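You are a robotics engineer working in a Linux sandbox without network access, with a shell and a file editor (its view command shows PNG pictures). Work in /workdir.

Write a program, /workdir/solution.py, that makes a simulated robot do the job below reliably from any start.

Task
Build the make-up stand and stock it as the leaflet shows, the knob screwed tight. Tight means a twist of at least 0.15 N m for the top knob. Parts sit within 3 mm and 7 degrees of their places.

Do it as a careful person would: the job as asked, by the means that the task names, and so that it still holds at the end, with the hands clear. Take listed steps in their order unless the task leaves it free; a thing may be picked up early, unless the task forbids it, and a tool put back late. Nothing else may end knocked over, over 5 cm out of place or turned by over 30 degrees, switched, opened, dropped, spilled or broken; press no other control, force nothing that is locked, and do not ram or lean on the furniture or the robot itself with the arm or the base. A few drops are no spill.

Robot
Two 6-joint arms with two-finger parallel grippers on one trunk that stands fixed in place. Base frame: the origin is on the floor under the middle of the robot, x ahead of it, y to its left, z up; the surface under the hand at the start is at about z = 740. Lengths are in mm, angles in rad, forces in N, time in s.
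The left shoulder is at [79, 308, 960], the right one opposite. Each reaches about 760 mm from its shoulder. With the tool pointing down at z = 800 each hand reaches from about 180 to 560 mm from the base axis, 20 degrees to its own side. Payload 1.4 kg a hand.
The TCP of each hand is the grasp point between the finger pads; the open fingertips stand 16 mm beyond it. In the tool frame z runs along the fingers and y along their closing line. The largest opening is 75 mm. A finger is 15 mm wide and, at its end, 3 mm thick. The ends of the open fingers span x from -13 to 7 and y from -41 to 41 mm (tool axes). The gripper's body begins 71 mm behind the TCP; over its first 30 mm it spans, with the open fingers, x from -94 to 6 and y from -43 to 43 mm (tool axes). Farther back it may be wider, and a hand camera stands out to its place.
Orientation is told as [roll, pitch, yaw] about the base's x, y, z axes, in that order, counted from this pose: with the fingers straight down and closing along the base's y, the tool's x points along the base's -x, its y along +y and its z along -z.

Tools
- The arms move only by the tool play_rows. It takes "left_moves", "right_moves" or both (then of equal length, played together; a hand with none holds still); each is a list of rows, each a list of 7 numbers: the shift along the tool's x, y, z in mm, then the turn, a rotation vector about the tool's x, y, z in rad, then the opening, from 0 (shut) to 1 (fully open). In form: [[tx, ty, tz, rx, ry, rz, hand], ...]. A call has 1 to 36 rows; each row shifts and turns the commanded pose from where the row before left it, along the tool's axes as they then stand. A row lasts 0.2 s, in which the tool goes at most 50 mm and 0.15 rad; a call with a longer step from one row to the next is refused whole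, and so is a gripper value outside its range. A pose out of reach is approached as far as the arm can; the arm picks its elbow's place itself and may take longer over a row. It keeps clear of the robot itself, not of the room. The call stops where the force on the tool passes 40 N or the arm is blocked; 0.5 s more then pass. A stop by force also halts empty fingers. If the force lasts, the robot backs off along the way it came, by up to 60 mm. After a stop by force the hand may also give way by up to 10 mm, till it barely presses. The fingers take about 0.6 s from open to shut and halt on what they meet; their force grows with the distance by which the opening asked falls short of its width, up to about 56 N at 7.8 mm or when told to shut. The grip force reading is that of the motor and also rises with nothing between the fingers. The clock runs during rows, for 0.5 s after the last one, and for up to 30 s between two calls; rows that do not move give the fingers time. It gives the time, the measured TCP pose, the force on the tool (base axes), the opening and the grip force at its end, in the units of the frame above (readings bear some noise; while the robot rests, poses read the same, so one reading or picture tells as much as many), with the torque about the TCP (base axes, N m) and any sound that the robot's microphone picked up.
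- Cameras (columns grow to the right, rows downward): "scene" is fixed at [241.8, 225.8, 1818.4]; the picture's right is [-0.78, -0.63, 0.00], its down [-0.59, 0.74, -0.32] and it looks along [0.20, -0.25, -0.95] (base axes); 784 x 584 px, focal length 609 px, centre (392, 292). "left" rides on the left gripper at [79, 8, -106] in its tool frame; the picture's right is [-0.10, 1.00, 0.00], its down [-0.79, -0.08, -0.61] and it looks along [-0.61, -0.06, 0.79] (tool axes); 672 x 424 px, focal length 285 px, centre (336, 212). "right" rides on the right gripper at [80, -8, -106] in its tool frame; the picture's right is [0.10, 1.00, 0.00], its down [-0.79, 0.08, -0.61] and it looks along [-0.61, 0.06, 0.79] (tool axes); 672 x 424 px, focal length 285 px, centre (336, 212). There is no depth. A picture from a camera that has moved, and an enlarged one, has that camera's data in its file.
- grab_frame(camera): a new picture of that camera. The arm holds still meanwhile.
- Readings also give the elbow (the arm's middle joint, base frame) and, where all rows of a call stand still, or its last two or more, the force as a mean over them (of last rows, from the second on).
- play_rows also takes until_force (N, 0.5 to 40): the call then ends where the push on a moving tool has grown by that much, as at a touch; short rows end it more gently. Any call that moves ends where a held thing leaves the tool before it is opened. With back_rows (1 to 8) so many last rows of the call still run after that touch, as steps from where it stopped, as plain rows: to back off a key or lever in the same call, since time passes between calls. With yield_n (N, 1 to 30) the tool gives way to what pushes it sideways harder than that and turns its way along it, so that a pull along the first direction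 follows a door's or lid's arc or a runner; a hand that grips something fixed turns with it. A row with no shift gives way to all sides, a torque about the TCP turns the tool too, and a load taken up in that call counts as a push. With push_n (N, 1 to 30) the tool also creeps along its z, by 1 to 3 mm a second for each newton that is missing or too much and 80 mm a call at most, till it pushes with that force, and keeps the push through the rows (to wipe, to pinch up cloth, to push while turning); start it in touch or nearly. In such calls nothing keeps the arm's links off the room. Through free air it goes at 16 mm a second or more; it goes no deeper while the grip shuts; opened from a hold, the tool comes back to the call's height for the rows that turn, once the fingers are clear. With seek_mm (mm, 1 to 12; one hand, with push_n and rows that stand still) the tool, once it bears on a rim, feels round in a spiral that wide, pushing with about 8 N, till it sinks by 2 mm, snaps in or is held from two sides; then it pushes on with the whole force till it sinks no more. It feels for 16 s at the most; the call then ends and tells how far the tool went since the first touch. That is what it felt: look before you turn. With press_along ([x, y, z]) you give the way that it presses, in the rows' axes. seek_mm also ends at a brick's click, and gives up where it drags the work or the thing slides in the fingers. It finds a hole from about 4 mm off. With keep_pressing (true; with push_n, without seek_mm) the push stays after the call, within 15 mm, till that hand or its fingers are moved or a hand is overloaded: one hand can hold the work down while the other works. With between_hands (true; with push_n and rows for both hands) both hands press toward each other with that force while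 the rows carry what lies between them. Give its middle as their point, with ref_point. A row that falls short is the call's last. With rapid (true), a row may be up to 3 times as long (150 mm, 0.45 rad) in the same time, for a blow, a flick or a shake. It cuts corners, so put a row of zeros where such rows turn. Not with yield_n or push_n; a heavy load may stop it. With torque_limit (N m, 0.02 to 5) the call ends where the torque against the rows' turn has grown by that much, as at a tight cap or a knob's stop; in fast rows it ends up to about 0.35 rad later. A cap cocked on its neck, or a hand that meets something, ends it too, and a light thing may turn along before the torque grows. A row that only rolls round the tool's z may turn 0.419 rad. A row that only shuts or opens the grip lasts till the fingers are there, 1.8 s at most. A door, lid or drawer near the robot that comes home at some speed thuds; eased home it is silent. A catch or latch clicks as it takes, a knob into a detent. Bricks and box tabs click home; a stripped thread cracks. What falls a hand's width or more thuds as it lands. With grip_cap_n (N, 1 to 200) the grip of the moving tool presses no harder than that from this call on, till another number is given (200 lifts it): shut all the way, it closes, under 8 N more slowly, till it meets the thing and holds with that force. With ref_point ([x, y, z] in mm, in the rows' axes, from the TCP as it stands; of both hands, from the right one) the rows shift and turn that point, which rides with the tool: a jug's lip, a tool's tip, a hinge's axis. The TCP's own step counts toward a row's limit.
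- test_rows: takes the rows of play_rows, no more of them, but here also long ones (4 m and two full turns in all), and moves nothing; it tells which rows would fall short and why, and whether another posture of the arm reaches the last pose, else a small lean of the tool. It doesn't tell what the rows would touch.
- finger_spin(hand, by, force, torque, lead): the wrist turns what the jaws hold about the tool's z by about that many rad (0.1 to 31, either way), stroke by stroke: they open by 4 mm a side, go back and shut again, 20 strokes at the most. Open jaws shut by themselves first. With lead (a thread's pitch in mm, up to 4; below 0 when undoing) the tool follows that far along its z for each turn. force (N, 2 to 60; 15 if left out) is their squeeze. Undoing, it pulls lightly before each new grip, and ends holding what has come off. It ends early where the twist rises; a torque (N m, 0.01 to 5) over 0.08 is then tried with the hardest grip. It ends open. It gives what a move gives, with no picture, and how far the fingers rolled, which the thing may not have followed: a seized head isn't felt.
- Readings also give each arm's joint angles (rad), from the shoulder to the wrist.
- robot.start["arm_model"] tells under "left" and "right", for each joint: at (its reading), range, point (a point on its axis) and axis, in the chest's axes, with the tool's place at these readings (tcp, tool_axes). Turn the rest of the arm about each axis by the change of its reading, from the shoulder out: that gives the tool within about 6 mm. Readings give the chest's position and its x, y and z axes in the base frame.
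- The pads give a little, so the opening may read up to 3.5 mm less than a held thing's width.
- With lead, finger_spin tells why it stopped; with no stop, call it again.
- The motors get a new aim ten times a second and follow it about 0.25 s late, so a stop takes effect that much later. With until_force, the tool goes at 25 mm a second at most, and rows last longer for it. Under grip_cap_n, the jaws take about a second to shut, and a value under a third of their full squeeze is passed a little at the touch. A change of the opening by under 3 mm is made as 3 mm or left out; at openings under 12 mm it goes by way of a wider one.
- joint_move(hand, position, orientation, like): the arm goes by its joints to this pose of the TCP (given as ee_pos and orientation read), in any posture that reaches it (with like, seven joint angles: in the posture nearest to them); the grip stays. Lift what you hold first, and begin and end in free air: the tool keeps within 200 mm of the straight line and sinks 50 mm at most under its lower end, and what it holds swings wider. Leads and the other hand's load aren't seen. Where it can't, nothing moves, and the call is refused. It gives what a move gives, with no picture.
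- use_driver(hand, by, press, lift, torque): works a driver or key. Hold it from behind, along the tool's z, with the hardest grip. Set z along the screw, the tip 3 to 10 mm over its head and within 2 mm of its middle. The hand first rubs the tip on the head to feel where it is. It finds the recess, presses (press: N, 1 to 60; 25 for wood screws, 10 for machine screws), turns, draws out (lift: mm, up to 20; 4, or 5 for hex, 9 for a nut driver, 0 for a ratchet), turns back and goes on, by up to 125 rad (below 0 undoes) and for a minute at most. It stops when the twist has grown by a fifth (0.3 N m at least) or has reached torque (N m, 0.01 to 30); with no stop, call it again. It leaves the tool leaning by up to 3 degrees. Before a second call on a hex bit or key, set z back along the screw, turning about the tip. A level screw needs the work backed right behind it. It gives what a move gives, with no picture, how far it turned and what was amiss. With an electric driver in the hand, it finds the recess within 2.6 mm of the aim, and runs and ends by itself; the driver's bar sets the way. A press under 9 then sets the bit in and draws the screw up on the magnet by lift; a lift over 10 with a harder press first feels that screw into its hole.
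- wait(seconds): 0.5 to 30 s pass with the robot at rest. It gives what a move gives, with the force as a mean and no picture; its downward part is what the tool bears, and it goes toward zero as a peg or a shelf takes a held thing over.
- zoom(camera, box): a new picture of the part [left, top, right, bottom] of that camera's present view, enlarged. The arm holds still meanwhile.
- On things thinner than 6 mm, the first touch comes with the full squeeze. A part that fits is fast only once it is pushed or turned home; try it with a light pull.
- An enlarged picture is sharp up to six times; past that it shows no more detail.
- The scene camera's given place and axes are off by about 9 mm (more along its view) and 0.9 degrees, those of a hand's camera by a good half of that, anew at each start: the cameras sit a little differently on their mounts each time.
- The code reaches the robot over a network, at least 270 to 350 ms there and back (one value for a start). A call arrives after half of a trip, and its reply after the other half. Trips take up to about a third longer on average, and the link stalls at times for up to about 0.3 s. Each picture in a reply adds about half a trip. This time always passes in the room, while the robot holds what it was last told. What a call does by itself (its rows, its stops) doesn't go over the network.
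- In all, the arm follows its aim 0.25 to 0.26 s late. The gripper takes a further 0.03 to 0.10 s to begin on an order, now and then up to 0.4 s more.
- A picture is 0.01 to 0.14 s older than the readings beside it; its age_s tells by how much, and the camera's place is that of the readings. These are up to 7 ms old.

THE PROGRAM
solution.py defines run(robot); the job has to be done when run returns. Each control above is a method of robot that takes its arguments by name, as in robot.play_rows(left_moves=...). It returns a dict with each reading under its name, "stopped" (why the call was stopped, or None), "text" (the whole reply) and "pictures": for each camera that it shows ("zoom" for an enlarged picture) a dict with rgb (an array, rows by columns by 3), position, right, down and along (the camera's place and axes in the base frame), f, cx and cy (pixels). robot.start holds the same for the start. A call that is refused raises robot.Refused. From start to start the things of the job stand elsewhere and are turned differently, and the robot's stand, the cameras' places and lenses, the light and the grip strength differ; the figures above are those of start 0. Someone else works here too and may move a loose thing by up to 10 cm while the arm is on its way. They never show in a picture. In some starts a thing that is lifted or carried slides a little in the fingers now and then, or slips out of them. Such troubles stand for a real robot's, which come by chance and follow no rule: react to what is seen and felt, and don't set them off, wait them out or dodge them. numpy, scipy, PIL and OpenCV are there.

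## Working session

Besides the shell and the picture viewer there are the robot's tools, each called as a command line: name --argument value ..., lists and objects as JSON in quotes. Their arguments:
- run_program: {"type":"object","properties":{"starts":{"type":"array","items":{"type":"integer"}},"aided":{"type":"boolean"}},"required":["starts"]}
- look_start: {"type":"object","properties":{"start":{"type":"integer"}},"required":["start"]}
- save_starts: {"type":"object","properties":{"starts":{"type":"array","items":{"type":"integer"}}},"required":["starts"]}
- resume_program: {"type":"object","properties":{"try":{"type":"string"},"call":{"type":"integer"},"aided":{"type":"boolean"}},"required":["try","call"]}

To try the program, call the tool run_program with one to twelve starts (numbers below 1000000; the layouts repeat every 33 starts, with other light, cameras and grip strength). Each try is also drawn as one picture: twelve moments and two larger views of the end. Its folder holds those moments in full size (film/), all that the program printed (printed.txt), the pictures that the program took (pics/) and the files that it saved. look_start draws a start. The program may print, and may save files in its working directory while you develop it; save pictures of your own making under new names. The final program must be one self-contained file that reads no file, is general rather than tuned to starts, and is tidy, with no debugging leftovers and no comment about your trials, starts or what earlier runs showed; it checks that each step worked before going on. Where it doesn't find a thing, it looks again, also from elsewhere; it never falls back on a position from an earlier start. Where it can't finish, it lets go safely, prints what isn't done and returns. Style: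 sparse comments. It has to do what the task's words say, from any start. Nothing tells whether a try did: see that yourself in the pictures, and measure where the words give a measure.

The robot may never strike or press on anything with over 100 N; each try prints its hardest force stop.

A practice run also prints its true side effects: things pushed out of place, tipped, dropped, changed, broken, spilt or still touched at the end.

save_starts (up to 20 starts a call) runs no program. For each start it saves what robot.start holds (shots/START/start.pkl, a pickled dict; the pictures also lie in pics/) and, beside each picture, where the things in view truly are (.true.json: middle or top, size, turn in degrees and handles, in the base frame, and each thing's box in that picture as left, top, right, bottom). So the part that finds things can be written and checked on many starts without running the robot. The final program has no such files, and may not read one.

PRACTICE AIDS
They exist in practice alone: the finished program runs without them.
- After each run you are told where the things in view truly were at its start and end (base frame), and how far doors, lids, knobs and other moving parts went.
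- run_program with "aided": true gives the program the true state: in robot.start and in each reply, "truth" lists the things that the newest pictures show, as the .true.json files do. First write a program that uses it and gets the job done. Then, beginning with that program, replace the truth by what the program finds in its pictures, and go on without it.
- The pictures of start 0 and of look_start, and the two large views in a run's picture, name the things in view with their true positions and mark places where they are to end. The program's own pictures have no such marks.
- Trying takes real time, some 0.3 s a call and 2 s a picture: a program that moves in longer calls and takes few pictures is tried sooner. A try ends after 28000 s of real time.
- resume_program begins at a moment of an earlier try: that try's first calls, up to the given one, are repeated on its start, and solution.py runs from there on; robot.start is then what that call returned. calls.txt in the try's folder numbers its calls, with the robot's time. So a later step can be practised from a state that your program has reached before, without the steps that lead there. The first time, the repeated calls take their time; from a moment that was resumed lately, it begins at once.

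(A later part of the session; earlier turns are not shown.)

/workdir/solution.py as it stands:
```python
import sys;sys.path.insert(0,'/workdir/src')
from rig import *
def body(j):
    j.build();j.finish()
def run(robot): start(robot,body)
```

```bash
cd /workdir && sed -n 346,700p src/job.py
```

```text
                    self.examined.append((thing.kind, place))
                    self.examine(thing, place)
        return True

    def visit(self, point):
        any(self.inspect("left" if point[1] > 0 else "right", point, height) for height in (280, 200))

    def examine(self, thing, place):
        """Looks closely from several sides to tell how a lost thing lies."""
        world, sights, best, place = self.world, [], [], np.array(place)
        for name in self.circle(place, (0, 0.8, -0.8)):
            world.look(world.picture(name))
            view = world.picture(name, place + CUBE * (thing.size() + 12))
            for spot in world.clues(view, thing, place)[:1]:
                sights.insert(0, (view, view.eye.pose()))
                poses = [T for _, T in best[:5]] + world.guesses(view, thing, spot)
                best = sorted((world.agreement(thing, T, sights) for T in poses), key=lambda b: -b[0])
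                self.say("examine", *("%.2f/%.0f" % (s, np.degrees(tilt(T))) for s, T in best[:8]))
            if not best or best[0][0] < 0.2:
                return
            place[:] = apply(best[0][1], STAINS[thing.kind][1] * UP)
        if best and best[0][0] > 0.42:
            world.settle(view, thing, inv(view.eye.pose()) @ best[0][1], 0.03)
            self.say("found", thing.kind, thing.middle(), np.degrees(tilt(thing.pose())))
            any(self.claim(thing, seat) for seat in self.free_seats(thing.kind) + self.plan.stops(thing) if seat.parent)

    def claim(self, thing, seat):
        """Notes it if a thing sits in this seat."""
        up = np.clip(offset(seat.pose(), thing.pose())[2], 0, 8) if thing.kind == "knob" else 0
        goals = raised(seat.T, up) @ turns(thing.shape)
        x = offset(seat.parent.pose() @ goals, thing.pose())
        k = norm(x[:, 3:]).argmin()
        placed = norm(x[k, :2]) < (8 if "tier" in thing.kind else 4) and abs(x[k, 2]) < 2.5
        if not (placed and norm(x[k, 3:5]) < 0.1 and abs(x[k, 5]) < 0.15):
            return False
        thing.attach(seat.parent)
        thing.constrain(seat.parent, goals[k], (0.5, 0.5, 0.4 + up / 2, 0.01, 0.01, 0.03 if thing.shape.period else 8))
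        thing.seat = seat if seat in self.seats[thing.kind] else None
        return True

    def glance(self, arm, thing):
        around = apply(thing.pose(), thing.shape.skin * 1.2) + np.resize(CUBE, (100, 3)) * 12
        return self.world.look(self.world.picture(arm.name, around), [thing])

    def scan(self):
        for arm in self.arms.values():
            self.park(arm)
        self.world.scan_table()

    def search(self, everywhere=True):
        """Looks for what is missing with the hands' cameras: where it was last, then all over the table."""
        places, self.examined = [(*t.middle()[:2], TABLE) for t in self.world.things if t.lost], []
        for point in places + [(x, y, TABLE) for y in (380, 100, -100, -380) for x in (420, 600) if everywhere]:
            if set(self.world.missing()) - {"leaflet"}:
                self.visit(point)

    def survey(self):
        """Finds the things; each arm then looks at some of them, which tells how it truly stands."""
        world = self.world
        self.scan()
        for name, kind in (("right", "small tier"), ("left", "large tier")):
            for kind, y, height in ((kind, 220 * SIDE[name], 300), ("base", 0, 190)):
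                point = world.one(kind).middle() if world.all(kind) else (520, y, TABLE)
                if self.inspect(name, point, height) and kind == "base" and world.all(kind):
                    self.glance(self.arms[name], world.one(kind))
        self.search()
        if not all(world.all(kind) for kind in ("base", "large tier", "small tier", "rack")):
            raise Trouble("parts of the stand are not to be found")
        self.plan.mark_ground()
        self.seats = {kind: seats(world, kind) for kind in ORDER}

    def take(self, move):
        world, arm, thing, grasp = self.world, self.arms[move.hand], move.thing, move.grasp
        hold, gap = inv(thing.pose()) @ move.pick, grasp.width + 2 * grasp.spare

        def aim(back):
            return backed(thing.pose() @ hold, back)

        self.go(arm, aim(BACK), gap)
        seen = world.look(world.picture(arm.name))
        self.say("seen", thing in seen, offset(move.pick, aim(0))[:3])
        if thing.missed and not self.glance(arm, thing) and thing.root() not in seen:
            world.lose(thing.root())
            raise Trouble("it is gone")
        if thing.missed > 2:
            world.lose(thing)
            raise Trouble("it is gone")
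        if norm(offset(move.pick, aim(0)) * (1, 1, 1, 90, 90, 90 if thing.shape.period else 0)) > 15 \
                or self.plan.hand_room(aim(np.array([0, 14, 30.0])), gap, [thing]).min() < 0:
            return False
        arm.trim()
        arm.slide(aim(30), pace=8, still=1)
        self.glance(arm, thing)
        if norm(arm.pose()[:3, 3] - aim(30)[:3, 3]) > 15:
            raise Trouble("it has moved")
        arm.trim()
        arm.slide(aim(0), pace=8, still=1)
        for _ in range(3):
            miss = offset(aim(0), arm.pose())
            self.say("at grasp", miss[:3], np.degrees(miss[3:]))
            if norm(miss * (0.8, 1.3, 0.8, 40, 20, 30 if thing.shape.period else 0)) < 2.4:
                break
            arm.trim(0.8)
            arm.slide(aim(11), aim(0), pace=6, still=2)
        before = offset(hold, inv(thing.pose()) @ arm.pose())
        if norm(before[:3]) > 7:
            raise Trouble("the fingers are held up")
        arm.grip(0)
        self.say("gap", arm.hand.gap, "of", grasp.width)
        if not max(grasp.width - 4, 1.5) < arm.hand.gap < grasp.width + 3:
            arm.grip(gap)
            raise Trouble("the grip is amiss")
        thing.reset(arm.hand.tool, inv(nudge(hold, before * (1, 0, 1, 0, 1, 0))), np.zeros(6))
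        thing.loosen((1.2, 0.5, 1.2, 0.02, 0.025, 0.02), inv(thing.T))
        thing.seat, arm.grasp = None, grasp._replace(T=hold)
        arm.withdraw(raised(arm.pose(), LIFT), 7)
        if thing.kind != "base":
            self.glance(arm, thing)
        return True

    def put(self, arm, thing, seat):
        grasp = arm.grasp._replace(T=inv(thing.T))
        score = self.plan.places(thing, arm.name, grasp, seat)[1]
        if score.max() == -np.inf:
            score = self.plan.places(thing, arm.name, arm.grasp, seat)[1]
        if score.max() == -np.inf:
            raise Trouble("there is no room for the hand")
        fittings = [Fitting(self, arm, thing, seat, seat.rest @ turn) for turn in turns(thing.shape)]
        on_post = [f for f in fittings if "tier" in thing.kind and seat.parent and f.off_line() < 8 and f.height() < seat.mouth]
        fitting = on_post[0] if on_post else fittings[score.argmax()]
        if not on_post:
            self.bring(fitting)
        try:
            self.fit(fitting)
        except Trouble:
            if self.holds(arm):
                arm.lead = np.zeros(6)
                arm.slide(raised(arm.pose(), max(seat.mouth + 2 * HOVER - fitting.height(), HOVER)), pace=4)
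            raise
        self.let_go(arm, thing, seat)
        self.say("put", fitting.miss()[:3], np.degrees(fitting.miss()[3:]))
        self.confirm(thing, seat)

    def confirm(self, thing, seat):
        """Checks that a thing is where it was put; in doubt, from other sides."""
        def there():
            return not thing.missed and (not seat.parent or self.claim(thing, seat))

        if seat.parent and not (thing.sure > 0.62 and there()):
            for name in self.circle(thing.middle(), (0.8, -0.8, 0)):
                view = self.world.picture(name, thing.root().middle() + CUBE * (thing.root().size() + 15))
                thing.seat = None
                thing.loosen((2, 1, 3, 0.02, 0.07, 0.02), pose(None, thing.shape.bounds[1] / 2 * UP))
                self.world.look(view, [t for t in self.world.things if t.rides(thing.root())])
                self.say("confirm", "%.2f" % thing.sure, offset(seat.pose(), thing.pose())[:3])
                if thing.sure > 0.62 and there():
                    break
        if thing.root() is not thing and (thing.root().missed or thing.root().lost):
            thing.seat = seat if seat in self.seats[thing.kind] else None
        elif thing.missed:
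            self.world.lose(thing)
        elif not there():
            thing.attach(None)
            thing.seat = None

    def review(self):
        """Looks after things that are no longer seen in their seats, as long as they can be got at."""
        exposed = ("varnish", "lipstick") if self.done("small tier") else ("panel", "jar")
        base = self.world.one("base")
        for thing in self.world.things:
            if thing.kind in exposed and thing.seat and thing.missed > 1 and not (base.missed or base.lost):
                self.say("review", thing.kind)
                self.confirm(thing, thing.seat)

    def bring(self, fitting):
        """A panel comes down as far from the post as reach and room allow."""
        def possible(out):
            room = self.plan.hand_room(fitting.aim(height, out)[None], round(arm.hand.gap), [thing], self.load(arm))[0]
            return room > 7 and solve(arm.name, fitting.aim(height + 15, out))[1] > 0.02

        arm, thing, seat, height = fitting.arm, fitting.thing, fitting.seat, fitting.seat.mouth + HOVER
        if "tier" in thing.kind and seat.parent:
            self.peek(arm, fitting)
        out = next((x for x in (14, 10, 6, 3) if seat.tipped and possible(x)), 0)
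        self.go(arm, fitting.aim(height, out), short=True)
        thing.loosen(SLIP, inv(thing.T))
        fitting.look(whole=True)
        if norm(fitting.miss()[:3] - (out, 0, height)) > 12:
            arm.trim()
            self.fly(arm, fitting.aim(height, out))

    def fit(self, fitting):
        kind, seat = fitting.thing.kind, fitting.seat
        if not seat.parent:
            fitting.line_up(0)
        elif kind == "knob":
            return fitting.thread()
        else:
            for top in (seat.mouth, seat.mouth - 15) if "tier" in kind else (seat.mouth,):
                if fitting.height() > top - 12:
                    fitting.enter(top)
        fitting.lower()

    def peek(self, arm, fitting):
        """A tier will hide the stand, so the camera first looks past its rim."""
        tier, base, best = fitting.thing, fitting.seat.parent, []
        hover = fitting.aim(fitting.seat.mouth + HOVER + 15)
        shown = base if tier.kind == "large tier" else self.world.one("large tier")
        for T in pose(None, rz(np.arange(12) * np.pi / 6) @ (115, 0, 0)) @ hover:
            (q, margin), V = solve(arm.name, T), inv(T @ arm.hand.eye.T)
            if margin > 0.05 and self.plan.room(arm.name, q[None], round(arm.hand.gap), [tier], self.load(arm))[0] > 20:
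                edges = seen_edges(self.world.lenses[arm.name], shown.shape, V @ shown.pose(), [(tier.shape, V @ T @ tier.T, 3)])
                best.append((len(edges) - norm(T[:3, 3] - arm.pose()[:3, 3]) / 5, T))
        if best:
            self.go(arm, max(best, key=lambda b: b[0])[1])
            fitting.look(whole=True)

    def let_go(self, arm, thing, seat):
        thing.attach(seat.parent)
        arm.grip(self.plan.opening(arm.pose(), thing, arm.grasp))
        arm.withdraw(backed(arm.pose(), BACK), 9)
        thing.loosen((1, 1, 1.2, 0.02, 0.02, 0.02))
        if seat.parent:
            thing.root().loosen(2 * NUDGED)
        else:
            self.world.ground(thing)
        self.world.look(self.world.picture(arm.name), [t for t in self.world.things if t.rides(thing.root())])

    def shift_stand(self, arm, base, seat):
        """Carries the stand by its post, just clear of the table."""
        start = raised(base.pose(), TABLE - base.pose()[2, 3])
        steps = glide(pose(rz(heading(start)), start[:3, 3]), seat.T, 8) @ inv(base.T)
        arm.trim()
        arm.slide(*raised(steps, 12), pace=12, still=1)
        arm.trim()
        arm.slide(raised(steps[-1], -1), pace=4)
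        arm.lead = np.zeros(6)
        arm.slide(arm.pose(), pace=5, still=1)
        self.let_go(arm, base, seat)

    def set_down(self, arm):
        """Frees the hand: at a clear place if it can, else right where it is."""
        thing = self.held(arm)[0].root()
        stops = [] if thing.kind == "base" else self.plan.stops(thing) + self.plan.beds(thing) * (thing.kind in RESCUES)
        for stop in sorted(stops, key=lambda s: 20 * tilt(s.rest) - self.plan.places(thing, arm.name, arm.grasp, s)[1].max())[:2]:
            with suppress(Trouble):
                if self.holds(arm):
                    self.put(arm, thing, stop)
        if self.holds(arm):
            free = arm.push
            while apply(thing.pose(), thing.shape.skin)[:, 2].min() > TABLE + 1 and arm.push < free + 6 and self.holds(arm):
                arm.slide(raised(arm.pose(), -4), pace=4, still=1)
            self.let_go(arm, thing, Seat(None, thing.pose(), 0))

    def free_hands(self):
        for arm in (self.arms[name] for name in sorted(self.busy)):
            with suppress(Trouble):
                if self.holds(arm):
                    self.set_down(arm)
            with suppress(Trouble):
                for thing in self.held(arm)[:1]:
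                    self.world.lose(thing.root())
                gap = round(min(arm.hand.gap + 8, 75))
                if self.plan.hand_room(arm.pose()[None], gap, ())[0] < 15:
                    arm.grip(gap)
                    arm.withdraw(backed(arm.pose(), 40), 8)
                self.world.look(self.world.picture(arm.name))

    def recover(self):
        """Gets the hands free and clear after a mishap, and looks what has become of the things."""
        self.free_hands()
        with suppress(Trouble):
            self.search(False)
        with suppress(Trouble):
            self.scan()

    def step(self, kind):
        """Makes one move toward getting the things of a kind into their seats."""
        world = self.world
        world.watch_table()
        if any(t.missed > 1 and t.parent is None for t in world.things):
            self.scan()
        things = [t for t in world.all(kind) if t.seat is None and not t.lost]
        if not things or any(t.lost for t in world.things):
            self.search()
            things = [t for t in world.all(kind) if t.seat is None and not t.lost]
        if world.one("base").lost:
            raise DeadEnd("the stand is not to be found")
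        for daring in (0, 10, 20):
            self.plan.daring = daring
            move = things and self.plan.next_move(things, self.free_seats(kind))
            if move:
                break
        else:
            for thing in things:
                self.visit(thing.middle())
            raise DeadEnd("it is out of reach" if things else "it is not to be found")
        self.say("MOVE", move.thing.kind, move.thing.pose()[:2, 3], move.hand, "lean %.0f" % np.degrees(np.pi - tilt(move.grasp.T)),
                 "score %.0f" % move.score, "to", move.seat.pose()[:3, 3])
        self.plan.failed.append(move)
        if self.take(move):
            (self.shift_stand if move.thing.kind == "base" else self.put)(self.arms[move.hand], move.thing, move.seat)
        self.plan.failed.pop()

    def free_seats(self, kind):
        return [s for s in self.seats[kind] if all(t.seat is not s for t in self.world.things)]

    def done(self, kind):
        return bool(self.seats) and not self.free_seats(kind) and (self.tight or kind != "knob")

    def undone(self):
        return [kind for kind in ORDER if not self.done(kind)]

    def build(self):
        """Works on the first step of the leaflet that is not done, till all are."""
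        tries, troubles = Counter(), Counter()
        if not self.seats:
            self.survey()
        while self.undone():
            kind = self.undone()[0]
            tries[kind] += 1
            if tries[kind] > 14 + 4 * len(self.seats[kind]):
                raise Trouble(f"{kind}: it does not stay in its seat")
            self.mark()
            try:
                if self.free_seats(kind):
                    self.step(kind)
                else:
                    Screwing(self).run()
                    self.tight = True
            except Exception as trouble:
                self.say("TROUBLE", trouble)
                self.recover()
                troubles[kind] += 3 if isinstance(trouble, DeadEnd) else 1
                if troubles[kind] > 7:
                    raise Trouble(f"{kind}: {trouble}")
            with suppress(Trouble):
                self.review()

    def finish(self):
        for arm in self.arms.values():
            with suppress(Trouble):
                self.park(arm)
        undone = ", ".join(self.undone())
        print("Not done: " + undone if undone else "The stand is built and stocked, and its knob is tight.")
```

```bash
cd /workdir && cat src/plan.py
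```

```text
from world import *

# T is the tool's pose in the thing's frame; the fingers open by spare on each side, and by half of it to let go.
Grasp = namedtuple("Grasp", "T width spare merit")
Move = namedtuple("Move", "score thing seat hand grasp pick")

ROOMY = 40.0
BACK = 50.0
SHORT_BACK = 36.0
LIFT = 28.0
HOVER = 15.0
EASY = 24.0
TIPPED = pose(ry(7 * DEG), (-1.9, 0, 4.2))
FIRST_TURN = np.array([-12, -24, -36, -48]) * DEG


class Seat:
    """A place at T in the parent, or on the table. A thing enters from mouth above it, maybe tipped, and ends at rest in it."""

    def __init__(self, parent, T, mouth, tipped=False, rest=np.eye(4)):
        self.parent, self.T, self.mouth, self.tipped, self.rest = parent, T, mouth, tipped, rest

    def pose(self):
        return self.parent.pose() @ self.T if self.parent else self.T


def leaning(at, width, spare, leans, yaw=0.0, merit=0.0, short=0.0):
    return [Grasp(backed(pose(tool_axes(yaw, lean * DEG), at), short), width, spare, merit - (lean / 25) ** 2) for lean in leans]


def round_grasps(z, width, spare, tip):
    """The last ones hold with the fingertips alone, to reach farthest."""
    return (leaning(z * UP, width, spare, (0, 15, 25, 34, 42, 49))
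            + leaning(tip * UP, width, spare, (50, 54, 57), merit=-5, short=9)
            + leaning(tip * UP, width, spare, (60, 64, 68), merit=-9, short=9))


def lying_grasps(at, width, spare, depth, leans, yaw=0.0):
    """For a thing on its side; the fingertips go down by depth past its middle."""
    shorts = [max(16 + (4.6 * abs(np.cos(lean * DEG)) - depth) / abs(np.sin(lean * DEG)), 0) for lean in leans]
    return [leaning(at, width, spare, [lean], yaw, short=short)[0]._replace(merit=-5) for lean, short in zip(leans, shorts)]


def tipped_grasps(head, foot, length, depth):
    """By the head, to stand a round thing up or turn it; by the foot, if it is upside down; and from end to end."""
    short = max(20.6 - 1.41 * depth, 0)
    ends = [backed(pose(np.array([[0, 0, 1], [s, 0, 0], [0, s, 0]]), length / 2 * UP), short) for s in (-1, 1)]
    return (lying_grasps(head[0] * UP, head[1], 7, depth, (-42, -48, -55, -70, -90, 50, 56, 63, 90, 110, 126, 138))
            + lying_grasps(foot[0] * UP, foot[1], 7, depth, (-127, 138))
            + [Grasp(T, length, min((75 - length) / 2, 7), -9) for T in ends])


def backed(T, way):
    return T @ pose(None, np.multiply.outer(way, -UP))


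GRASPS = {
    "jar": round_grasps(33, 39, 7, 31),
    "varnish": round_grasps(57, 16.4, 8, 55),
    "lipstick": round_grasps(60, 20, 8, 56),
    "knob": round_grasps(28, 28, 7, 25),
    "small tier": leaning(23.5 * UP, 28, 6, (0, 15, 25, 35, 42, 48))
    + [g for a in (-30, 30) for g in leaning(23.5 * UP, 38, 5, (40, 48), a * DEG, -12)],
    "large tier": [g for a in (-21 * DEG, 21 * DEG) for side in (-1, 1)
                   for g in leaning(rz(a) @ (86, 0, 23), 4, 6, (0, 15, 25, 33, 40), a + side * QUARTER)],
    "panel": [g for x in (-14, 0, 14) for g in leaning((x, 0, 63), 5, 7, (0, 15, 22, 28, 34, 40, 50), merit=-abs(x) / 20)]
    + leaning(66 * UP, 69, 3, (15, 25, 33, 40, 47), QUARTER),
    "base": leaning(111 * UP, 12, 6, (10, 22, 32, 42)),
}

# More grasps, for things that have fallen.
RESCUES = {
    "jar": tipped_grasps((31, 39), (7, 38.6), 38, 15),
    "varnish": tipped_grasps((55, 16.4), (10, 26.6), 68, 10),
    "lipstick": tipped_grasps((57, 20), (12, 20), 72, 7.5),
    "knob": tipped_grasps((24, 28), (6, 21.4), 30, 11),
    "panel": lying_grasps(66 * UP, 69, 3, 1.9, (-40, -47, -54, -70, -90, 50, 56, 63, 90), QUARTER)
    + leaning(66 * UP, 69, 3, (-30, -15, 0), QUARTER, -3)
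    + [g._replace(merit=-5) for x, leans in ((-22, (35, 55, 63)), (0, (-35, -18)), (22, (-35, -52, -60)))
       for g in leaning((x, 0, 63), 5, 7, leans)],
}


def grasps(kind):
    return GRASPS[kind] + RESCUES.get(kind, [])


def seats(world, kind):
    def four(parent, radius, first, mouth):
        return [Seat(world.one(parent), pose(rz(first + k * QUARTER)) @ pose(None, (radius, 0, 4)), mouth, kind == "panel")
                for k in range(4)]

    if kind in ("large tier", "small tier", "knob"):
        z = {"large tier": 14, "small tier": 94, "knob": 120}[kind]
        return [Seat(world.one("base"), pose(None, z * UP), 132 - z)]
    return four(*{"panel": ("large tier", 48.5, 0, 16.5), "jar": ("large tier", 56, QUARTER / 2, 5),
                  "varnish": ("small tier", 53, 0, 13.5), "lipstick": ("small tier", 53, QUARTER / 2, 13.5)}[kind])


def turns(shape):
    """The turns after which a shape is the same."""
    T = pose(rz(np.arange(0, 2 * np.pi - 0.01, shape.period or 12 * DEG)))
    return np.vstack([T, T @ pose(rx(np.pi), 76 * UP)]) if shape is SHAPES["panel"] else T


def between(q0, q1, step=0.03):
    return np.linspace(q0, q1, int(np.abs(q1 - q0).max() / step) + 2)


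def glide(A, B, count):
    """Poses on the level from A to B."""
    t = np.linspace(0, 1, count)
    return pose(rz(t * wrap(heading(B) - heading(A))) @ A[:3, :3], A[:3, 3] + np.outer(t, B[:3, 3] - A[:3, 3]))


def travel(T):
    """The way between successive poses, with a turn counted by the sweep of the hand."""
    x = offset(T[:-1], T[1:])
    return np.maximum(norm(x[:, :3]), 320 * norm(x[:, 3:]))


HAND_BALLS = np.array([(0, 0, -10, 35), (-25, 0, -80, 62), (-70, 0, -82, 48), (10, 0, -135, 52), (87, 0, -115, 27)], float)
# Ways out of a place: straight up by so much, then to a point (outward, sideways, up).
DETOURS = [[(0, (-pull, 0, h)) for h in (20, 50, 100, 150, 200) for pull in (0, 0.35 * h + 10, h + 50)] + [(100, (-70, 0, 130))],
           [(rise, (out, side, rise + h)) for rise in (0, 30, 60, 90, 110) for out in (20, -40, -120) for side in (-80, 0, 80)
            for h in (10, 70)]]
TRUNK = Shape()
TRUNK.box((20, 0, 838), (145, 425, 52))
TRUNK.tube(60, 800, 1900, at=(-40, 0))
for side in SIDE:
    TRUNK.tube(72, 880, 1000, at=shoulder(side)[:2])


def worth_of(score):
    return score + np.where(score > EASY, 100, 50)


def pairings(worth, seat_count):
    """Each way to give the things seats, as keys of worth."""
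    things = list({thing: 0 for thing, _ in worth})
    return [[pair for pair in zip(things, order) if pair in worth]
            for order in permutations(range(max(seat_count, len(things))), len(things))]


class Planner:
    """Chooses grasps and ways that are in reach and touch nothing."""

    def __init__(self, world):
        self.world, self.ground, self.failed, self.daring = world, None, [], 0

    def trunk_room(self, pts, radii):
        """The trunk is drawn generously; when nothing else is left, daring takes some mm off it."""
        near = np.minimum(TRUNK.distance(pts.reshape(-1, 3)).reshape(pts.shape[:-1]), 700 - np.abs(pts[..., 1]))
        return (near - radii).min(-1) + self.daring

    def reach(self, name, stations):
        """Scores rows of poses by how easily the arm takes all of them."""
        q, margin = solve(name, stations)
        margin, twist = margin.min(0), (q[0, ..., 4] - QUARTER) ** 2 + 0.6 * q[0, ..., 5] ** 2
        free = self.trunk_room(apply(stations[[0, -2]], HAND_BALLS[:, :3]), HAND_BALLS[:, 3]).min(0) > 4
        return q, np.where(free & (margin > 0.025), 20 - 0.3 / np.maximum(margin, 0.025) - twist, -np.inf)

    def gaps(self, pts, radii, skip):
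        """Clearance of balls, given for several postures, from the things and the table, which fingertips may graze."""
        gaps = pts[..., 2] - TABLE - np.where(radii > 0, radii, -2)
        centres = pts.mean(1)
        span = norm(pts - centres[:, None]).max() + radii.max() + ROOMY
        for t in self.world.things:
            if t not in skip and not t.lost:
                rows = np.flatnonzero(norm(centres - t.middle()) < t.size() + span)
                i, k = np.nonzero(((pts[rows] - t.middle()) ** 2).sum(-1) < (t.size() + radii + ROOMY) ** 2)
                if len(i):
                    i = rows[i]
                    gaps[i, k] = np.minimum(gaps[i, k], t.shape.distance(apply(inv(t.pose()), pts[i, k])) - radii[k])
        return np.minimum(gaps.min(1), ROOMY)

    def hand_room(self, T, gap, skip, load=None):
        grip = gripper_balls(gap) if load is None else np.vstack([gripper_balls(gap), np.c_[load, np.zeros(len(load))]])
        return self.gaps(apply(T, grip[:, :3]), grip[:, 3] + np.clip(-grip[:, 2] / 25 - 0.6, 0, 2), skip)

    def room(self, name, q, gap, skip=(), load=None):
        """Clearance of the arm, and of the points that it carries, at each posture."""
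        frames = forward(name, q)
        pts, radii = link_balls(frames)
        return np.min([self.hand_room(frames[-1], gap, skip, load), self.gaps(pts[:, 9:], radii[9:] + 4, skip),
                       self.trunk_room(pts[:, 9:], radii[9:]),
                       self.trunk_room(apply(frames[-1], HAND_BALLS[:, :3]), HAND_BALLS[:, 3])], 0)

    def rate(self, name, T, lifts, gap, width, skip):
        """Scores grasp poses by the reach and the clearance on the way back along the fingers and straight up.

        Without a hand's name only the gripper's clearance counts."""
        stations = np.array([backed(T, b) for b in (0, 14, 30, BACK)] + [raised(T, h) for h in lifts])
        q, score = self.reach(name, stations) if name else (None, np.zeros(len(T)))
        clear = np.where(score > -np.inf, ROOMY, 0.0)
        for k, S in enumerate(stations):
            ok, opening = clear > 1.5, gap if k < 4 else width
            if ok.any():
                room = self.room(name, q[k, ok], opening, skip) if name and k == 0 else self.hand_room(S[ok], opening, skip)
                clear[ok] = np.minimum(clear[ok], room)
        return np.where(clear > 1.5, score - 14 / np.maximum(clear, 1.5), -np.inf)

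    def picks(self, thing, name, grasp):
        T = thing.pose() @ turns(thing.shape) @ grasp.T
        return T, self.rate(name, T, (LIFT,), grasp.width + 2 * grasp.spare, grasp.width, [thing])

    def places(self, thing, name, grasp, seat, skip=()):
        T = seat.pose() @ seat.rest @ turns(thing.shape) @ grasp.T
        lifts = np.r_[np.arange(12, seat.mouth + 6, 25), seat.mouth + HOVER]
        score = self.rate(name, T, lifts, grasp.width + grasp.spare, grasp.width, [thing, *skip])
        if seat.tipped:
            entry = seat.pose() @ TIPPED @ turns(thing.shape) @ grasp.T
            score = np.minimum(score, self.rate(name, entry, lifts, grasp.width, grasp.width, [thing, *skip])) - 3
        if thing.kind == "knob" and seat.parent:
            score = np.min([np.roll(score, k) for k in range(len(FIRST_TURN) + 1)], 0) - 4
        if seat.parent and not self.daring and not self.in_view(T[0], seat):
            score[:] = -np.inf
        return T, score

    def in_view(self, T, seat):
        """Whether a hand's camera at T looks at a seat from above."""
        return (T @ self.world.hands["left"].eye.T)[2, 3] > seat.pose()[2, 3]

    def opening(self, T, thing, grasp):
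        """How far the fingers can open to let go at T."""
        stations = backed(T, np.array([0, 14, 30.0]))
        gaps = [min(round(grasp.width + k * grasp.spare), 75) for k in (1, 1.5, 2, 3)]
        return max(gaps, key=lambda gap: min((gap - grasp.width) / 2, self.hand_room(stations, gap, [thing]).min() + 1.5))

    def sweep(self, knob, name, grasp):
        """The headings, in clockwise order, through which a hand can turn the knob on its stud."""
        place = knob.pose()[:3, 3]
        out = place - shoulder(name)
        angles = np.arctan2(out[1], out[0]) + np.arange(100, -101, -5) * DEG
        T = pose(rz(angles), place) @ grasp.T
        q, margin = solve(name, np.array([T, backed(T, SHORT_BACK)]))
        ok = np.r_[False, (margin.min(0) > 0.1) & (self.room(name, q[0], grasp.width + 24, [knob]) > 7), False]
        return max((angles[a:b] for a, b in np.flatnonzero(np.diff(ok)).reshape(-1, 2)), key=len, default=angles[:0])

    def options(self, things):
        """For each hand and grasp, the things that it can take, with the best score and pose."""
        found = {}
        for thing in things:
            for name in SIDE:
                for k, grasp in enumerate(grasps(thing.kind) if thing.astray() else GRASPS[thing.kind]):
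                    T, score = self.picks(thing, name, grasp)
                    merit = grasp.merit - 5 * sum(m.thing is thing and m.hand == name and m.grasp is grasp for m in self.failed)
                    if score.max() > -np.inf:
                        found.setdefault((name, k), []).append((thing, score.max() + merit, T[score.argmax()]))
        return found

    def moves(self, options, free):
        """The best pairing of things with seats, as far as it can be done now."""
        best = {}
        for (name, k), takes in options.items():
            grasp = grasps(takes[0][0].kind)[k]
            for n, seat in enumerate(free):
                ease = self.places(takes[0][0], name, grasp, seat)[1].max()
                for thing, score, T in takes:
                    if score + ease > best.get((thing, n), (-np.inf,))[0]:
                        best[thing, n] = Move(score + ease, thing, seat, name, grasp, T)
        return max(([best[pair] for pair in way] for way in pairings(best, len(free))),
                   key=lambda moves: sum(worth_of(m.score) for m in moves))

    def best_move(self, options, places):
        return max((m for place in places for m in self.moves(options, [place])), key=lambda m: m.score, default=None)

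    def mark_ground(self):
        """The table is known to reach as far as the middles of the things on it; their sides may overhang."""
        self.ground = cv2.convexHull(np.float32([t.middle()[:2] for t in self.world.things if t.kind != "leaflet"]))

    def spots(self, inset, step):
        grid = np.mgrid[260:700:step, -520:521:step, TABLE:TABLE + 1].reshape(3, -1).T
        return grid[[cv2.pointPolygonTest(self.ground, (x, y), True) > inset for x, y, _ in grid]]

    def openness(self, pts, skip):
        """How far points on the table are from the things, on the level."""
        room = [t.shape.distance(apply(inv(t.pose()), pts + 9 * UP)) if t.kind in ("leaflet", "rack", "panel") or t.astray()
                else norm((pts - t.middle())[:, :2]) - t.shape.bounds[0] for t in self.world.things if t not in skip and not t.lost]
        return np.min(room, 0)

    def stand_move(self, options, free, least):
        """A shift and turn of the stand after which most of the things can be put in."""
        base = self.world.one("base")
        if self.world.one("small tier").seat or not options:
            return None
        W, parts = base.pose(), [t for t in self.world.things if t.rides(base)]
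        loose, radius = [t for t in self.world.things if t not in parts], max(t.shape.bounds[0] for t in parts)
        here = W[:3, 3]
        need = min(self.openness(here[None], parts)[0] - 1, radius + 14)
        spots = [here] + [p for p in self.spots(42, 25) if 20 < norm(p - here) < 190 and abs(p[1]) < 130
                          and self.openness(np.linspace(here, p, 8), parts).min() > need
                          and self.openness(p[None], parts)[0] > 100]
        goals = np.array([pose(rz(heading(W) + a * DEG), p) for p in spots for a in range(-90, 91, 15)])
        worth = {}
        for (name, k), takes in options.items():
            for n, seat in enumerate(free):
                T, score = self.places(takes[0][0], None, grasps(takes[0][0].kind)[k], seat, loose)
                ok = score > -np.inf
                if ok.any():
                    T = (goals @ inv(W))[:, None] @ T[ok][::1 + ok.sum() // 8]
                    ease = self.reach(name, np.array([T, raised(T, seat.mouth + HOVER + 12)]))[1].max(1) + score.max()
                    for thing, take, _ in takes:
                        worth[thing, n] = np.maximum(worth.get((thing, n), 0), worth_of(ease + take))
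        value = np.max([sum((worth[pair] for pair in way), np.zeros(len(goals))) for way in pairings(worth, len(free))], 0)
        shift, turn = norm(goals[:, :3, 3] - here), np.abs(wrap(heading(goals) - heading(W)))
        value -= shift / 80 + turn + norm(goals[:, :2, 3] - (400, 0)) / 25
        handles = [(name, grasp, T, score + grasp.merit) for name in SIDE for grasp in GRASPS["base"]
                   for T, score in zip(*self.picks(base, name, grasp)) if score > -np.inf]
        tries = 0
        for g in np.argsort(-value):
            if value[g] < 30 or tries > 8:
                return None
            steps = glide(W, goals[g], 6) @ inv(W)
            rated = [(score + self.reach(name, raised(steps @ T, 15)[::-1, None])[1][0], name, grasp, T)
                     for name, grasp, T, score in handles]
            score, name, grasp, T = max(rated, key=lambda r: r[0], default=(-np.inf,) * 4)
            if score > 20 and self.room(name, solve(name, steps @ T)[0], 24, parts).min() > 10:
                tries += 1
                base.T = goals[g]
                helps = self.moves(options, free)
                base.T = W
                if any(m.score > least for m in helps):
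                    return Move(score, base, Seat(None, goals[g], 0), name, grasp, T)

    def stops(self, thing):
        """Free places where a thing can stand for a while."""
        if thing.kind == "panel":
            rack = self.world.one("rack")
            return [Seat(rack, slot, 14) for k, slot in enumerate(RACK_SLOTS) if k not in self.world.racked()]
        spots = self.spots(0.6 * thing.shape.bounds[0] + 12, 30)
        clear = self.openness(spots, [thing]) - thing.shape.bounds[0]
        found = []
        for name in SIDE:
            far = norm((spots - shoulder(name))[:, :2])
            ranks = np.argsort(np.abs(far - 440) + np.abs(spots[:, 1]) / 2 - 2 * np.minimum(clear, 60))
            found += [Seat(None, pose(rz(heading(thing.pose())), spots[k]), 0) for k in ranks[clear[ranks] > 18][:8]]
        return found

    def beds(self, thing):
        """Free places where a thing can lie on its side, turned every way."""
        R = ry(QUARTER) @ rz(QUARTER * (thing.kind == "panel"))
        rest = pose(R, (-thing.shape.bounds[1] / 2, 0, -(thing.shape.points @ R[2]).min()))
        spots = self.spots(50, 30)
        spots = spots[self.openness(spots, [thing]) > thing.size() + 25]
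        found = []
        for name in SIDE:
            out = spots - shoulder(name)
            for k in np.argsort(np.abs(norm(out[:, :2]) - 330) - np.minimum(self.openness(spots, [thing]), 130))[:3]:
                headings = np.arctan2(out[k, 1], out[k, 0]) + np.arange(4) * QUARTER
                found += [Seat(None, pose(rz(a), spots[k]), 0, rest=rest) for a in headings]
        return found

    def relay(self, options, stops, rating, least):
        """Puts a thing down where the rating of its options is higher than least."""
        best = None
        for thing in {t: 0 for takes in options.values() for t, _, _ in takes}:
            mine = {key: [take for take in takes if take[0] is thing] for key, takes in options.items()}
            home = thing.parent, thing.T
            for stop in stops(thing):
                for there in self.moves({key: takes for key, takes in mine.items() if takes}, [stop]):
                    thing.parent, thing.T = stop.parent, stop.T @ stop.rest
                    onward = rating(self.options([thing]))
                    thing.parent, thing.T = home
                    if onward > least:
                        best, least = there, onward + 1
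            if best:
                return best

    def rescue(self, thing, free):
        """The next move for a fallen thing: into a seat, else upright to a stop, else one that leads there."""
        def righting(options):
            move = self.best_move(options, stops + free)
            if move:
                return move.score + 20
            return max((takes[0][1] for (_, k), takes in options.items() if k in seatable), default=-np.inf)

        options, stops = self.options([thing]), self.stops(thing)
        stops = stops[::1 + len(stops) // 6]
        seated, stood = self.best_move(options, free), self.best_move(options, stops)
        if seated or stood:
            return seated if not stood or seated and seated.score > stood.score - 6 else stood
        move = self.stand_move(options, free, -np.inf)
        if move or thing.kind not in RESCUES:
            return move
        seatable = [k for k, grasp in enumerate(grasps(thing.kind))
                    if any(self.places(thing, None, grasp, seat)[1].max() > -np.inf for seat in free)]
        return self.relay(options, self.beds, righting, righting(options) + 2)

    def make_room(self, tier):
        """A move that sets aside a small thing which stands where the tier is to come down."""
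        def beyond_rim(T):
            return norm(T[:2, 3] - self.world.one("base").T[:2, 3]) - tier.shape.bounds[0]

        for thing in self.world.things:
            radius = thing.shape.bounds[0]
            if radius < 25 and not (thing.parent or thing.lost or thing.astray()) and beyond_rim(thing.T) < radius + 1.5:
                move = self.best_move(self.options([thing]), [stop for stop in self.stops(thing) if beyond_rim(stop.T) > 55])
                if move:
                    return move

    def next_move(self, things, free):
        """The move to make next: into a seat if that is easy, else one that makes it so."""
        def seating(options):
            return max((m.score for m in self.moves(options, free)), default=-np.inf)

        def by_faces(options):
            return max((takes[0][1] for (_, k), takes in options.items() if grasps("panel")[k].width < 60), default=-np.inf)

        for move in (self.rescue(thing, free) for thing in things if thing.astray()):
            if move:
                return move
        things = [thing for thing in things if not thing.astray()]
        if not things:
            return None
        move = things[0].kind == "large tier" and self.make_room(things[0])
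        if move:
            return move
        options = self.options(things)
        moves = self.moves(options, free)
        easy = [m for m in moves if m.score > EASY]
        if easy:
            return min(easy, key=lambda m: m.score)
        best = max(moves, key=lambda m: m.score, default=None)
        least = best.score + 4 if best else -np.inf
        move = self.stand_move(options, free, least)
        if things[0].kind == "panel":
            return move or best or self.relay(options, self.stops, by_faces, by_faces(options) + 1)
        return move or self.relay(options, self.stops, seating, least) or best

    def cost(self, name, q, gap, skip, load, floor):
        clear = self.room(name, q, gap, skip, load)
        if clear.min() < floor:
            return np.inf
        T = forward(name, q)[-1]
        lowest = apply(T, np.vstack([16 * UP, load]))[..., 2].min(1)
        risk = (np.maximum(ROOMY - clear, 0) / (np.maximum(clear, 0) + 4)) ** 2 + np.clip((TABLE + 90 - lowest) / 20, 0, 1.5)
        return travel(T) @ (1 + risk[1:])

    def route(self, name, q0, q1, gap, skip, load):
        """Postures from q0 to q1: straight to a high point, by the joints to another, and straight down; or None."""
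        for corners in DETOURS:
            way = self.route_over(name, q0, q1, gap, skip, load, corners)
            if way is not None:
                return way

    def route_over(self, name, q0, q1, gap, skip, load, corners):
        ends = self.room(name, np.array([q0, q1]), gap, skip, load)
        legs = []
        for q, room in zip((q0, q1), ends):
            T = forward(name, q)[-1]
            legs.append([(0.0, q[None])])
            for rise, shift in corners:
                bends = [np.zeros(3), rise * UP, rz(-SIDE[name] * q[0]) @ shift]
                lines = [np.linspace(a, b, int(np.ceil(norm(b - a) / 12)) + 1)[1:] for a, b in zip(bends, bends[1:])]
                leg, margin = solve(name, pose(None, np.vstack([bends[0]] + lines)) @ T)
                if margin[1:].min() > min(0.02, margin[0]):
                    legs[-1].append((self.cost(name, leg, gap, skip, load, min(4.0, room - 1)), leg))
        pairs = [(c0 + c1, travel(forward(name, between(a[-1], b[-1], 0.2))[-1]).sum(), a, b)
                 for c0, a in legs[0] for c1, b in legs[1] if c0 + c1 < np.inf]
        best, way = np.inf, None
        for both, length, a, b in sorted(pairs, key=lambda p: p[0] + p[1]):
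            if both + length >= best:
                break
            total = both + self.cost(name, between(a[-1], b[-1], 0.04), gap, skip, load, min(6.0, ends.min() - 1))
            if total < best:
                best, way = total, np.vstack([a[:-1], between(a[-1], b[-1]), b[-2::-1][:len(b) - 1]])
        return way
```

```bash
cd /workdir && cp -r src src_v9 && python tmp/build.py && (python -m pyflakes solution.py 2>&1 | head; python - <<'E'
import ast,builtins,symtable
src=open('solution.py').read()
top=symtable.symtable(src,'s','exec')
g={s.get_name() for s in top.get_symbols() if s.is_assigned() or s.is_imported() or s.is_namespace()}
def walk(t):
    for s in t.get_symbols():
        if s.is_global() and s.is_referenced() and s.get_name() not in g and not hasattr(builtins,s.get_name()): print('undefined',s.get_name(),t.get_name())
    for c in t.get_children(): walk(c)
walk(top)
E
grep -n "say\b\|mark()\|trace\|print(\|open(" solution.py)
```

```text
dups []
2581 lines; long: []
python3.13: No module named pyflakes
977:    def footprint(self):
1085:        if not shape.rough and np.trace(S[:3, :3]) - way @ S[:3, :3] @ way > 250:
1219:        taken = [t.footprint() for t in self.things
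2570:        print("Not done: " + undone if undone else "The stand is built and stocked, and its knob is tight.")
2578:        print("Gave up:", trouble)
```

```bash
cd /workdir && cat src/arm.py && sed -n 1,270p src/world.py
```

```text
from contextlib import suppress

from plan import *

SLACK = np.array([0.05, 0.38, 0.28, 0.66, 0.35, 0.4]) * DEG


class Trouble(Exception):
    pass


class Arm:
    """Moves one arm by rows; poses given to it are where the fingers are truly to be."""

    def __init__(self, world, name):
        self.world, self.robot, self.name, self.hand = world, world.robot, name, world.hands[name]
        self.told, self.synced, self.grasp = self.hand.read, False, None
        self.gap, self.lead, self.push, self.twist = 75.0, np.zeros(6), 0.0, 0.0

    def pose(self):
        return self.hand.tool.pose()

    def reading(self, T):
        """What the joints read when the fingers truly stand at T."""
        joints = self.hand.joints
        q = solve(self.name, T @ inv(self.hand.tool.within(joints)[0]))[0]
        return 2 * q - joints.true(q)

    def command(self, T):
        q = np.clip(self.reading(T) + self.lead, LOW + 0.005, HIGH - 0.005)
        q[2] = max(q[2], CRANK + 0.06)
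        return forward(self.name, q)[-1]

    def lag(self):
        return solve(self.name, self.told)[0] - self.hand.joints.q

    def trim(self, share=1.0):
        """Makes up from now on for what the joints lag behind their command."""
        if self.push > 13:
            raise Trouble("something is in the way")
        self.lead = self.lead + share * (np.clip(self.lag(), -0.07, 0.07) - self.lead)

    def sync(self):
        """After a stop the commanded pose is known only roughly; this sets it anew."""
        if not self.synced or self.gap and np.abs(self.lag()).max() > 2.2 * DEG:
            T = self.command(self.pose())
            yaw, pitch, roll = Rot.from_matrix(T[:3, :3] @ DOWN).as_euler("ZYX")
            like = np.insert(self.hand.joints.q, 2, 0).tolist()
            with suppress(self.robot.Refused):
                reply = self.robot.joint_move(hand=self.name, position=T[:3, 3].tolist(), orientation=[roll, pitch, yaw], like=like)
                self.world.note(reply)
                self.told, self.synced = T, True

    def play(self, steps):
        for k in range(0, len(steps), 36):
            rows = np.c_[steps[k:k + 36], np.full(len(steps[k:k + 36]), self.gap / 75)]
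            try:
                reply = self.robot.play_rows(**{self.name + "_moves": rows.tolist()})
            except self.robot.Refused as refusal:
                raise Trouble(str(refusal))
            self.world.note(reply)
            self.push, self.twist = reply[self.name + "_ft_force"][2], reply[self.name + "_ft_torque"][2]
            for row in rows:
                self.told = nudge(self.told, row[:6])
            halted = reply["stopped"] or "would meet" in reply["text"] and "the robot is in its own way"
            if halted or "out of reach" in reply["text"]:
                self.told, self.synced = self.hand.read, False
            if halted:
                raise Trouble(halted)

    def slide(self, *targets, pace=10.0, still=0):
        """Goes straight from target to target, by at most pace mm a row."""
        poses = [self.told]
        for T in targets:
            A, B = poses[-1], self.command(T)
            n = int(travel(np.array([A, B]))[0] / pace) + 1
            poses += list(nudge(A, np.outer(np.arange(1, n + 1) / n, offset(A, B))))
        poses = np.array(poses + poses[-1:] * still)
        self.play(offset(poses[:-1], poses[1:]))

    def sidestep(self, T, lag):
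        """A short move off the way down, on which the tool trails by lag; joints that turn back get a head start."""
        lead, here = self.lead, self.reading(self.pose())
        down, way = (np.clip((self.reading(U) - here) / (0.3 * DEG), -1, 1) for U in (raised(self.pose(), -9), T))
        self.lead = lead + SLACK * (way - down)
        self.slide(raised(T, -lag), pace=2.5, still=1)
        self.lead = lead

    def withdraw(self, T, pace):
        """Goes back the way it came; the wrist sticks most, so it gets a head start."""
        self.lead[3] = SLACK[3] * np.clip((self.reading(T)[3] - self.hand.joints.q[3]) / (2 * DEG), -1, 1)
        self.slide(self.pose(), T, pace=pace)

    def follow(self, way, clear):
        """Goes through postures, slowly where there is little room and toward the end."""
        steps = travel(forward(self.name, way)[-1]) + 1e-6
        left = np.cumsum(steps[::-1])[::-1]
        ticks = np.r_[0, np.cumsum(steps / np.clip(np.minimum(clear[1:] + 6, 14 + left / 3), 10, 42))]
        at = np.linspace(0, ticks[-1], int(ticks[-1]) + 2)[1:]
        self.slide(*forward(self.name, np.array([np.interp(at, ticks, q) for q in way.T]).T)[-1], pace=47, still=1)

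    def grip(self, gap):
        self.gap = float(np.clip(gap, 0, 75))
        self.play(np.zeros((1, 6)))
from shapes import *

STATES = 240
RACKED = np.array([2, 0.4, 0.2, 0.02, 0.002, 0.01])
IN_PLANE = np.array([3, 0, 3, 0, 0.09, 0])
PLAY = np.array([0.12, 0.035, 0.035, 0.035, 0.035, 0.035]) * DEG
WOBBLE = np.array([0.7, 0.7, 0.7, 0.003, 0.003, 0.003])


class Filter:
    """A Kalman filter over the errors of the arms, the cameras and the things."""

    def __init__(self):
        self.P = np.zeros((STATES, STATES))
        self.members, self.used = [], 0

    def claim(self, member, sigma):
        member.filter, member.at = self, slice(self.used, self.used + len(sigma))
        self.members.append(member)
        self.used += len(sigma)
        self.fade(member.at, 0, sigma)

    def fade(self, at, keep, sigma):
        self.P[at] *= keep
        self.P[:, at] *= keep
        self.P[at, at] += np.diag((1 - keep ** 2) * np.square(sigma))

    def spread(self, J):
        return J @ self.P @ J.T

    def learn(self, J, pull, shrink):
        K = self.P @ J.T
        self.P -= K @ shrink @ K.T
        self.P = (self.P + self.P.T) / 2
        for member in self.members:
            member.correct((K @ pull)[member.at])


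class Frame:
    """An uncertain pose in a parent frame, or in the room."""

    def __init__(self, kalman, parent, T, sigma):
        self.parent, self.T = parent, T
        kalman.claim(self, sigma)

    def pose(self):
        return self.parent.pose() @ self.T if self.parent else self.T

    def rates(self):
        J = adjoint(inv(self.T)) @ self.parent.rates() if self.parent else np.zeros((6, STATES))
        J[:, self.at] += np.eye(6)
        return J

    def correct(self, x):
        self.T = nudge(self.T, x)

    def within(self, other):
        """The pose in another frame, and how it depends on the filter's state."""
        if other is None:
            return self.pose(), self.rates()
        T = inv(other.pose()) @ self.pose()
        return T, self.rates() - adjoint(inv(T)) @ other.rates()

    def attach(self, parent):
        F = np.eye(STATES)
        self.T, F[self.at] = self.within(parent)
        self.parent, self.filter.P = parent, self.filter.spread(F)

    def reset(self, parent, T, sigma):
        self.parent, self.T = parent, T
        self.filter.fade(self.at, 0, sigma)

    def loosen(self, sigma, axes=np.eye(4)):
        A = adjoint(axes)
        self.filter.P[self.at, self.at] += A * np.square(sigma) @ A.T

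    def constrain(self, other, T, sigma):
        """Takes it as known that this frame lies at T in the other, in whose axes sigma counts."""
        (now, J), A = self.within(other), adjoint(pose(T[:3, :3].T))
        W = np.linalg.inv(self.filter.spread(J) + A * np.square(sigma) @ A.T)
        self.filter.learn(J, W @ offset(now, T), W)

    def root(self):
        return self.parent.root() if isinstance(self.parent, Thing) else self

    def rides(self, other):
        return self is other or isinstance(self.parent, Frame) and self.parent.rides(other)


class Joints:
    """The end of an arm as it truly stands: the joint readings with their offsets, sag and play."""

    def __init__(self, kalman, hand, q):
        self.hand, self.q, self.x = hand, q, np.zeros(15)
        kalman.claim(self, np.r_[np.array([1.5, 2, 2, 2, 2, 2, 0.6, 0.6, 0.6]) * DEG, PLAY])

    def basis(self, q):
        frames = forward(self.hand, q)
        weight = (frames[4][:3, 3] + frames[6][:3, 3]) / 2
        levers = [(weight - T[:3, 3]) @ frames[0][:3, 0] / 400 for T in frames[1:4]]
        return np.hstack([np.eye(6), np.eye(6)[:, 1:4] * levers, np.eye(6)])

    def true(self, q=None):
        q = self.q if q is None else q
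        return q + self.basis(q) @ self.x

    def pose(self):
        return forward(self.hand, self.true())[-1]

    def rates(self):
        J = np.zeros((6, STATES))
        J[:, self.at] = offset(self.pose(), forward(self.hand, self.true() + 1e-5 * np.eye(6))[-1]).T / 1e-5 @ self.basis(self.q)
        return J

    def correct(self, x):
        self.x = self.x + x


class Hand:
    """What is known of one arm, its fingers and its camera."""

    def __init__(self, kalman, name, start):
        self.name, self.filter, self.read = name, kalman, read_pose(start, name)
        self.gap = start[name + "_finger_gap"]
        self.joints = Joints(kalman, name, solve(name, self.read)[0])
        flange = Frame(kalman, self.joints, pose(), [1.5] * 3 + [0.005] * 3)
        self.tool = Frame(kalman, flange, pose(), WOBBLE)
        view = View(start["pictures"][name])
        self.mount = inv(self.read) @ view.T
        self.eye = Frame(kalman, self.tool, inv(self.find_fingers(view)), [0.3] * 3 + [0.002] * 3)

    def find_fingers(self, view):
        shape, given = finger_outline(self.gap), inv(self.mount)
        shifts = np.mgrid[-12:13:4, -12:13:4, -18:19:3].reshape(3, -1).T
        start = search(view, shape, given @ pose(None, shifts), 4)[0][1]
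        found = fit(view, shape, start, given, np.diag([36, 36, 36, 6e-5, 6e-5, 6e-5]), reaches=(6, 5, 4, 3, 2, 2))
        return found.T if found.quality > 0.6 else given

    def moved_to(self, read):
        way = norm(offset(self.read, read) * (1, 1, 1, 150, 150, 150))
        if way > 0.25:
            self.read, self.joints.q = read, solve(self.name, read)[0]
            keep = np.exp(-way / 2)
            self.joints.x[9:] *= keep
            self.filter.fade(slice(self.joints.at.stop - 6, self.joints.at.stop), keep, PLAY)
            keep = np.exp(-way / 200)
            self.tool.T = nudge(pose(), keep * offset(pose(), self.tool.T))
            self.filter.fade(self.tool.at, keep, WOBBLE)

    def balls(self):
        pts, radii = link_balls(forward(self.name, self.joints.true()))
        grip = gripper_balls(self.gap)
        return np.vstack([pts, apply(self.tool.pose(), grip[:, :3])]), np.r_[radii, grip[:, 3]]


class Thing(Frame):
    def __init__(self, kalman, kind, parent, T, sigma):
        super().__init__(kalman, parent, T, sigma)
        self.kind, self.shape = kind, SHAPES[kind]
        self.seat, self.lost, self.missed, self.sure = None, False, 0, 0.0

    def middle(self):
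        return apply(self.pose(), UP * self.shape.bounds[1] / 2)

    def size(self):
        return np.hypot(self.shape.bounds[0], self.shape.bounds[1] / 2)

    def astray(self):
        """Whether it has come to rest otherwise than upright on the table or in a holder."""
        return not self.parent and (self.kind == "panel" or tilt(self.T) > 0.1 or self.T[2, 3] > TABLE + 4)

    def footprint(self):
        return self.middle()[:2], self.size() if self.astray() else self.shape.bounds[0]


COUNTS = {"leaflet": 1, "large tier": 1, "rack": 1, "small tier": 1, "base": 1, "lipstick": 4, "varnish": 4, "jar": 4, "knob": 1,
          "panel": 4}
TURNS = {"leaflet": np.arange(-24, 25, 4) * DEG, "rack": np.arange(0, 180, 9) * DEG}
# The colour that gives a fallen thing away, and how high up on it the middle of that colour lies.
STAINS = {"jar": ("pink", 12), "varnish": ("red", 17), "lipstick": ("navy", 36), "knob": ("gold", 17), "panel": ("green", 38),
          "large tier": (None, 10), "small tier": (None, 10)}


@lru_cache
def attitudes(kind):
    """The turns, some 15 degrees apart, in which a thing may come to rest."""
    steepest = 45 if "tier" in kind else 90 if kind == "panel" else 180
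    return np.array([rz(yaw) @ ry(slope) @ rz(spin) for slope in np.arange(0, steepest + 1, 15) * DEG
                     for yaw in np.linspace(0, 2 * np.pi, max(round(24 * np.sin(slope)), 1), endpoint=False)
                     for spin in np.arange(12 if kind == "panel" else 1) * 15 * DEG])


class World:
    """Finds the things in pictures and keeps track of them."""

    def __init__(self, robot):
        self.robot, self.filter, self.things = robot, Filter(), []
        self.hands = {name: Hand(self.filter, name, robot.start) for name in SIDE}
        self.eyes = {name: hand.eye for name, hand in self.hands.items()}
        self.eyes["scene"] = Frame(self.filter, None, View(robot.start["pictures"]["scene"]).T, [6, 6, 10] + [0.012] * 3)
        self.lenses = {name: View(robot.start["pictures"][name]) for name in self.eyes}

    def all(self, kind):
        return [t for t in self.things if t.kind == kind]

    def one(self, kind):
        return self.all(kind)[0]

    def note(self, reply):
        for name, hand in self.hands.items():
            hand.moved_to(read_pose(reply, name))
            hand.gap = reply[name + "_finger_gap"]

    def picture(self, camera, around=None):
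        """Takes a picture; around gives points that an enlarged one has to hold."""
        lens = self.lenses[camera]
        if around is None:
            return self.view(camera, self.robot.grab_frame(camera=camera)["pictures"][camera])
        uv = np.clip(lens.project(apply(inv(self.eyes[camera].pose()), around)), 0, (lens.w, lens.h))
        full = np.array([lens.w, lens.h]) / 2
        half = full * np.clip((np.ptp(uv, axis=0) / 2 / full).max(), 0.17, 1)
        if half[0] > 0.9 * full[0]:
            return self.picture(camera)
        centre = np.clip((uv.min(0) + uv.max(0)) / 2, half, 2 * full - half)
        box = [int(v) for v in (*(centre - half), *(centre + half))]
        return self.view(camera, self.robot.zoom(camera=camera, box=box)["pictures"]["zoom"])

    def view(self, camera, pic):
        view = View(pic, self.lenses[camera].white)
        view.eye = self.eyes[camera]
        if view.f > 1.2 * self.lenses[camera].f:
            view.grey = self.lenses[camera].grey
        if camera in self.hands:
            hand = self.hands[camera]
            hand.moved_to(view.T @ inv(hand.mount))
            for hull in finger_hulls(hand.gap):
                view.cover(apply(inv(hand.eye.T), hull), 0.8)
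        for name, hand in self.hands.items():
            if name != camera:
                pts, radii = hand.balls()
                view.blot(apply(inv(view.eye.pose()), pts), radii + 8)
        return view

    def figure(self, thing, view):
        """The shape by which a thing is known in a picture, and the things that make it up."""
        if thing.kind != "rack":
            return thing.shape, [thing]
        eye = inv(thing.pose()) @ view.eye.pose()[:, 3]
        return rack(self.racked(), tuple(x for x in (-1, 1) if x * eye[0] < 25)), [t for t in self.things if t.rides(thing)]

    def racked(self):
        """The slots of the rack that hold a panel."""
        return tuple(sorted(round(t.T[1, 3] / 38 + 1.5) for t in self.all("panel") if t.parent in self.all("rack")))

    def screens(self, camera, T, size, skip):
        """What may hide a thing at T (camera axes)."""
        V, found = inv(camera), []
        for t in self.things:
            p, q = apply(V, t.middle()), T[:3, 3]
            along = np.clip(p @ q / (q @ q), 0, 1)
            if t not in skip and not t.lost and norm(p - along * q) < t.size() + 2 * size * along:
                found.append((t.shape, V @ t.pose(), 0.0 if t.shape.bounds[0] > 50 else 1.0))
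        return found

    def measure(self, view, thing, least=0.5):
        """Refines a thing's pose from a picture: True if it is there, False if not, None if the picture can't tell."""
        (shape, parts), (T, J), thing.sure = self.figure(thing, view), thing.within(view.eye), 0.0
        middle, eye = apply(T, UP * shape.bounds[1] / 2), inv(T)[:3, 3]
        if middle[2] < 30 or "tier" in thing.kind and eye[2] < 15:
            return None
```

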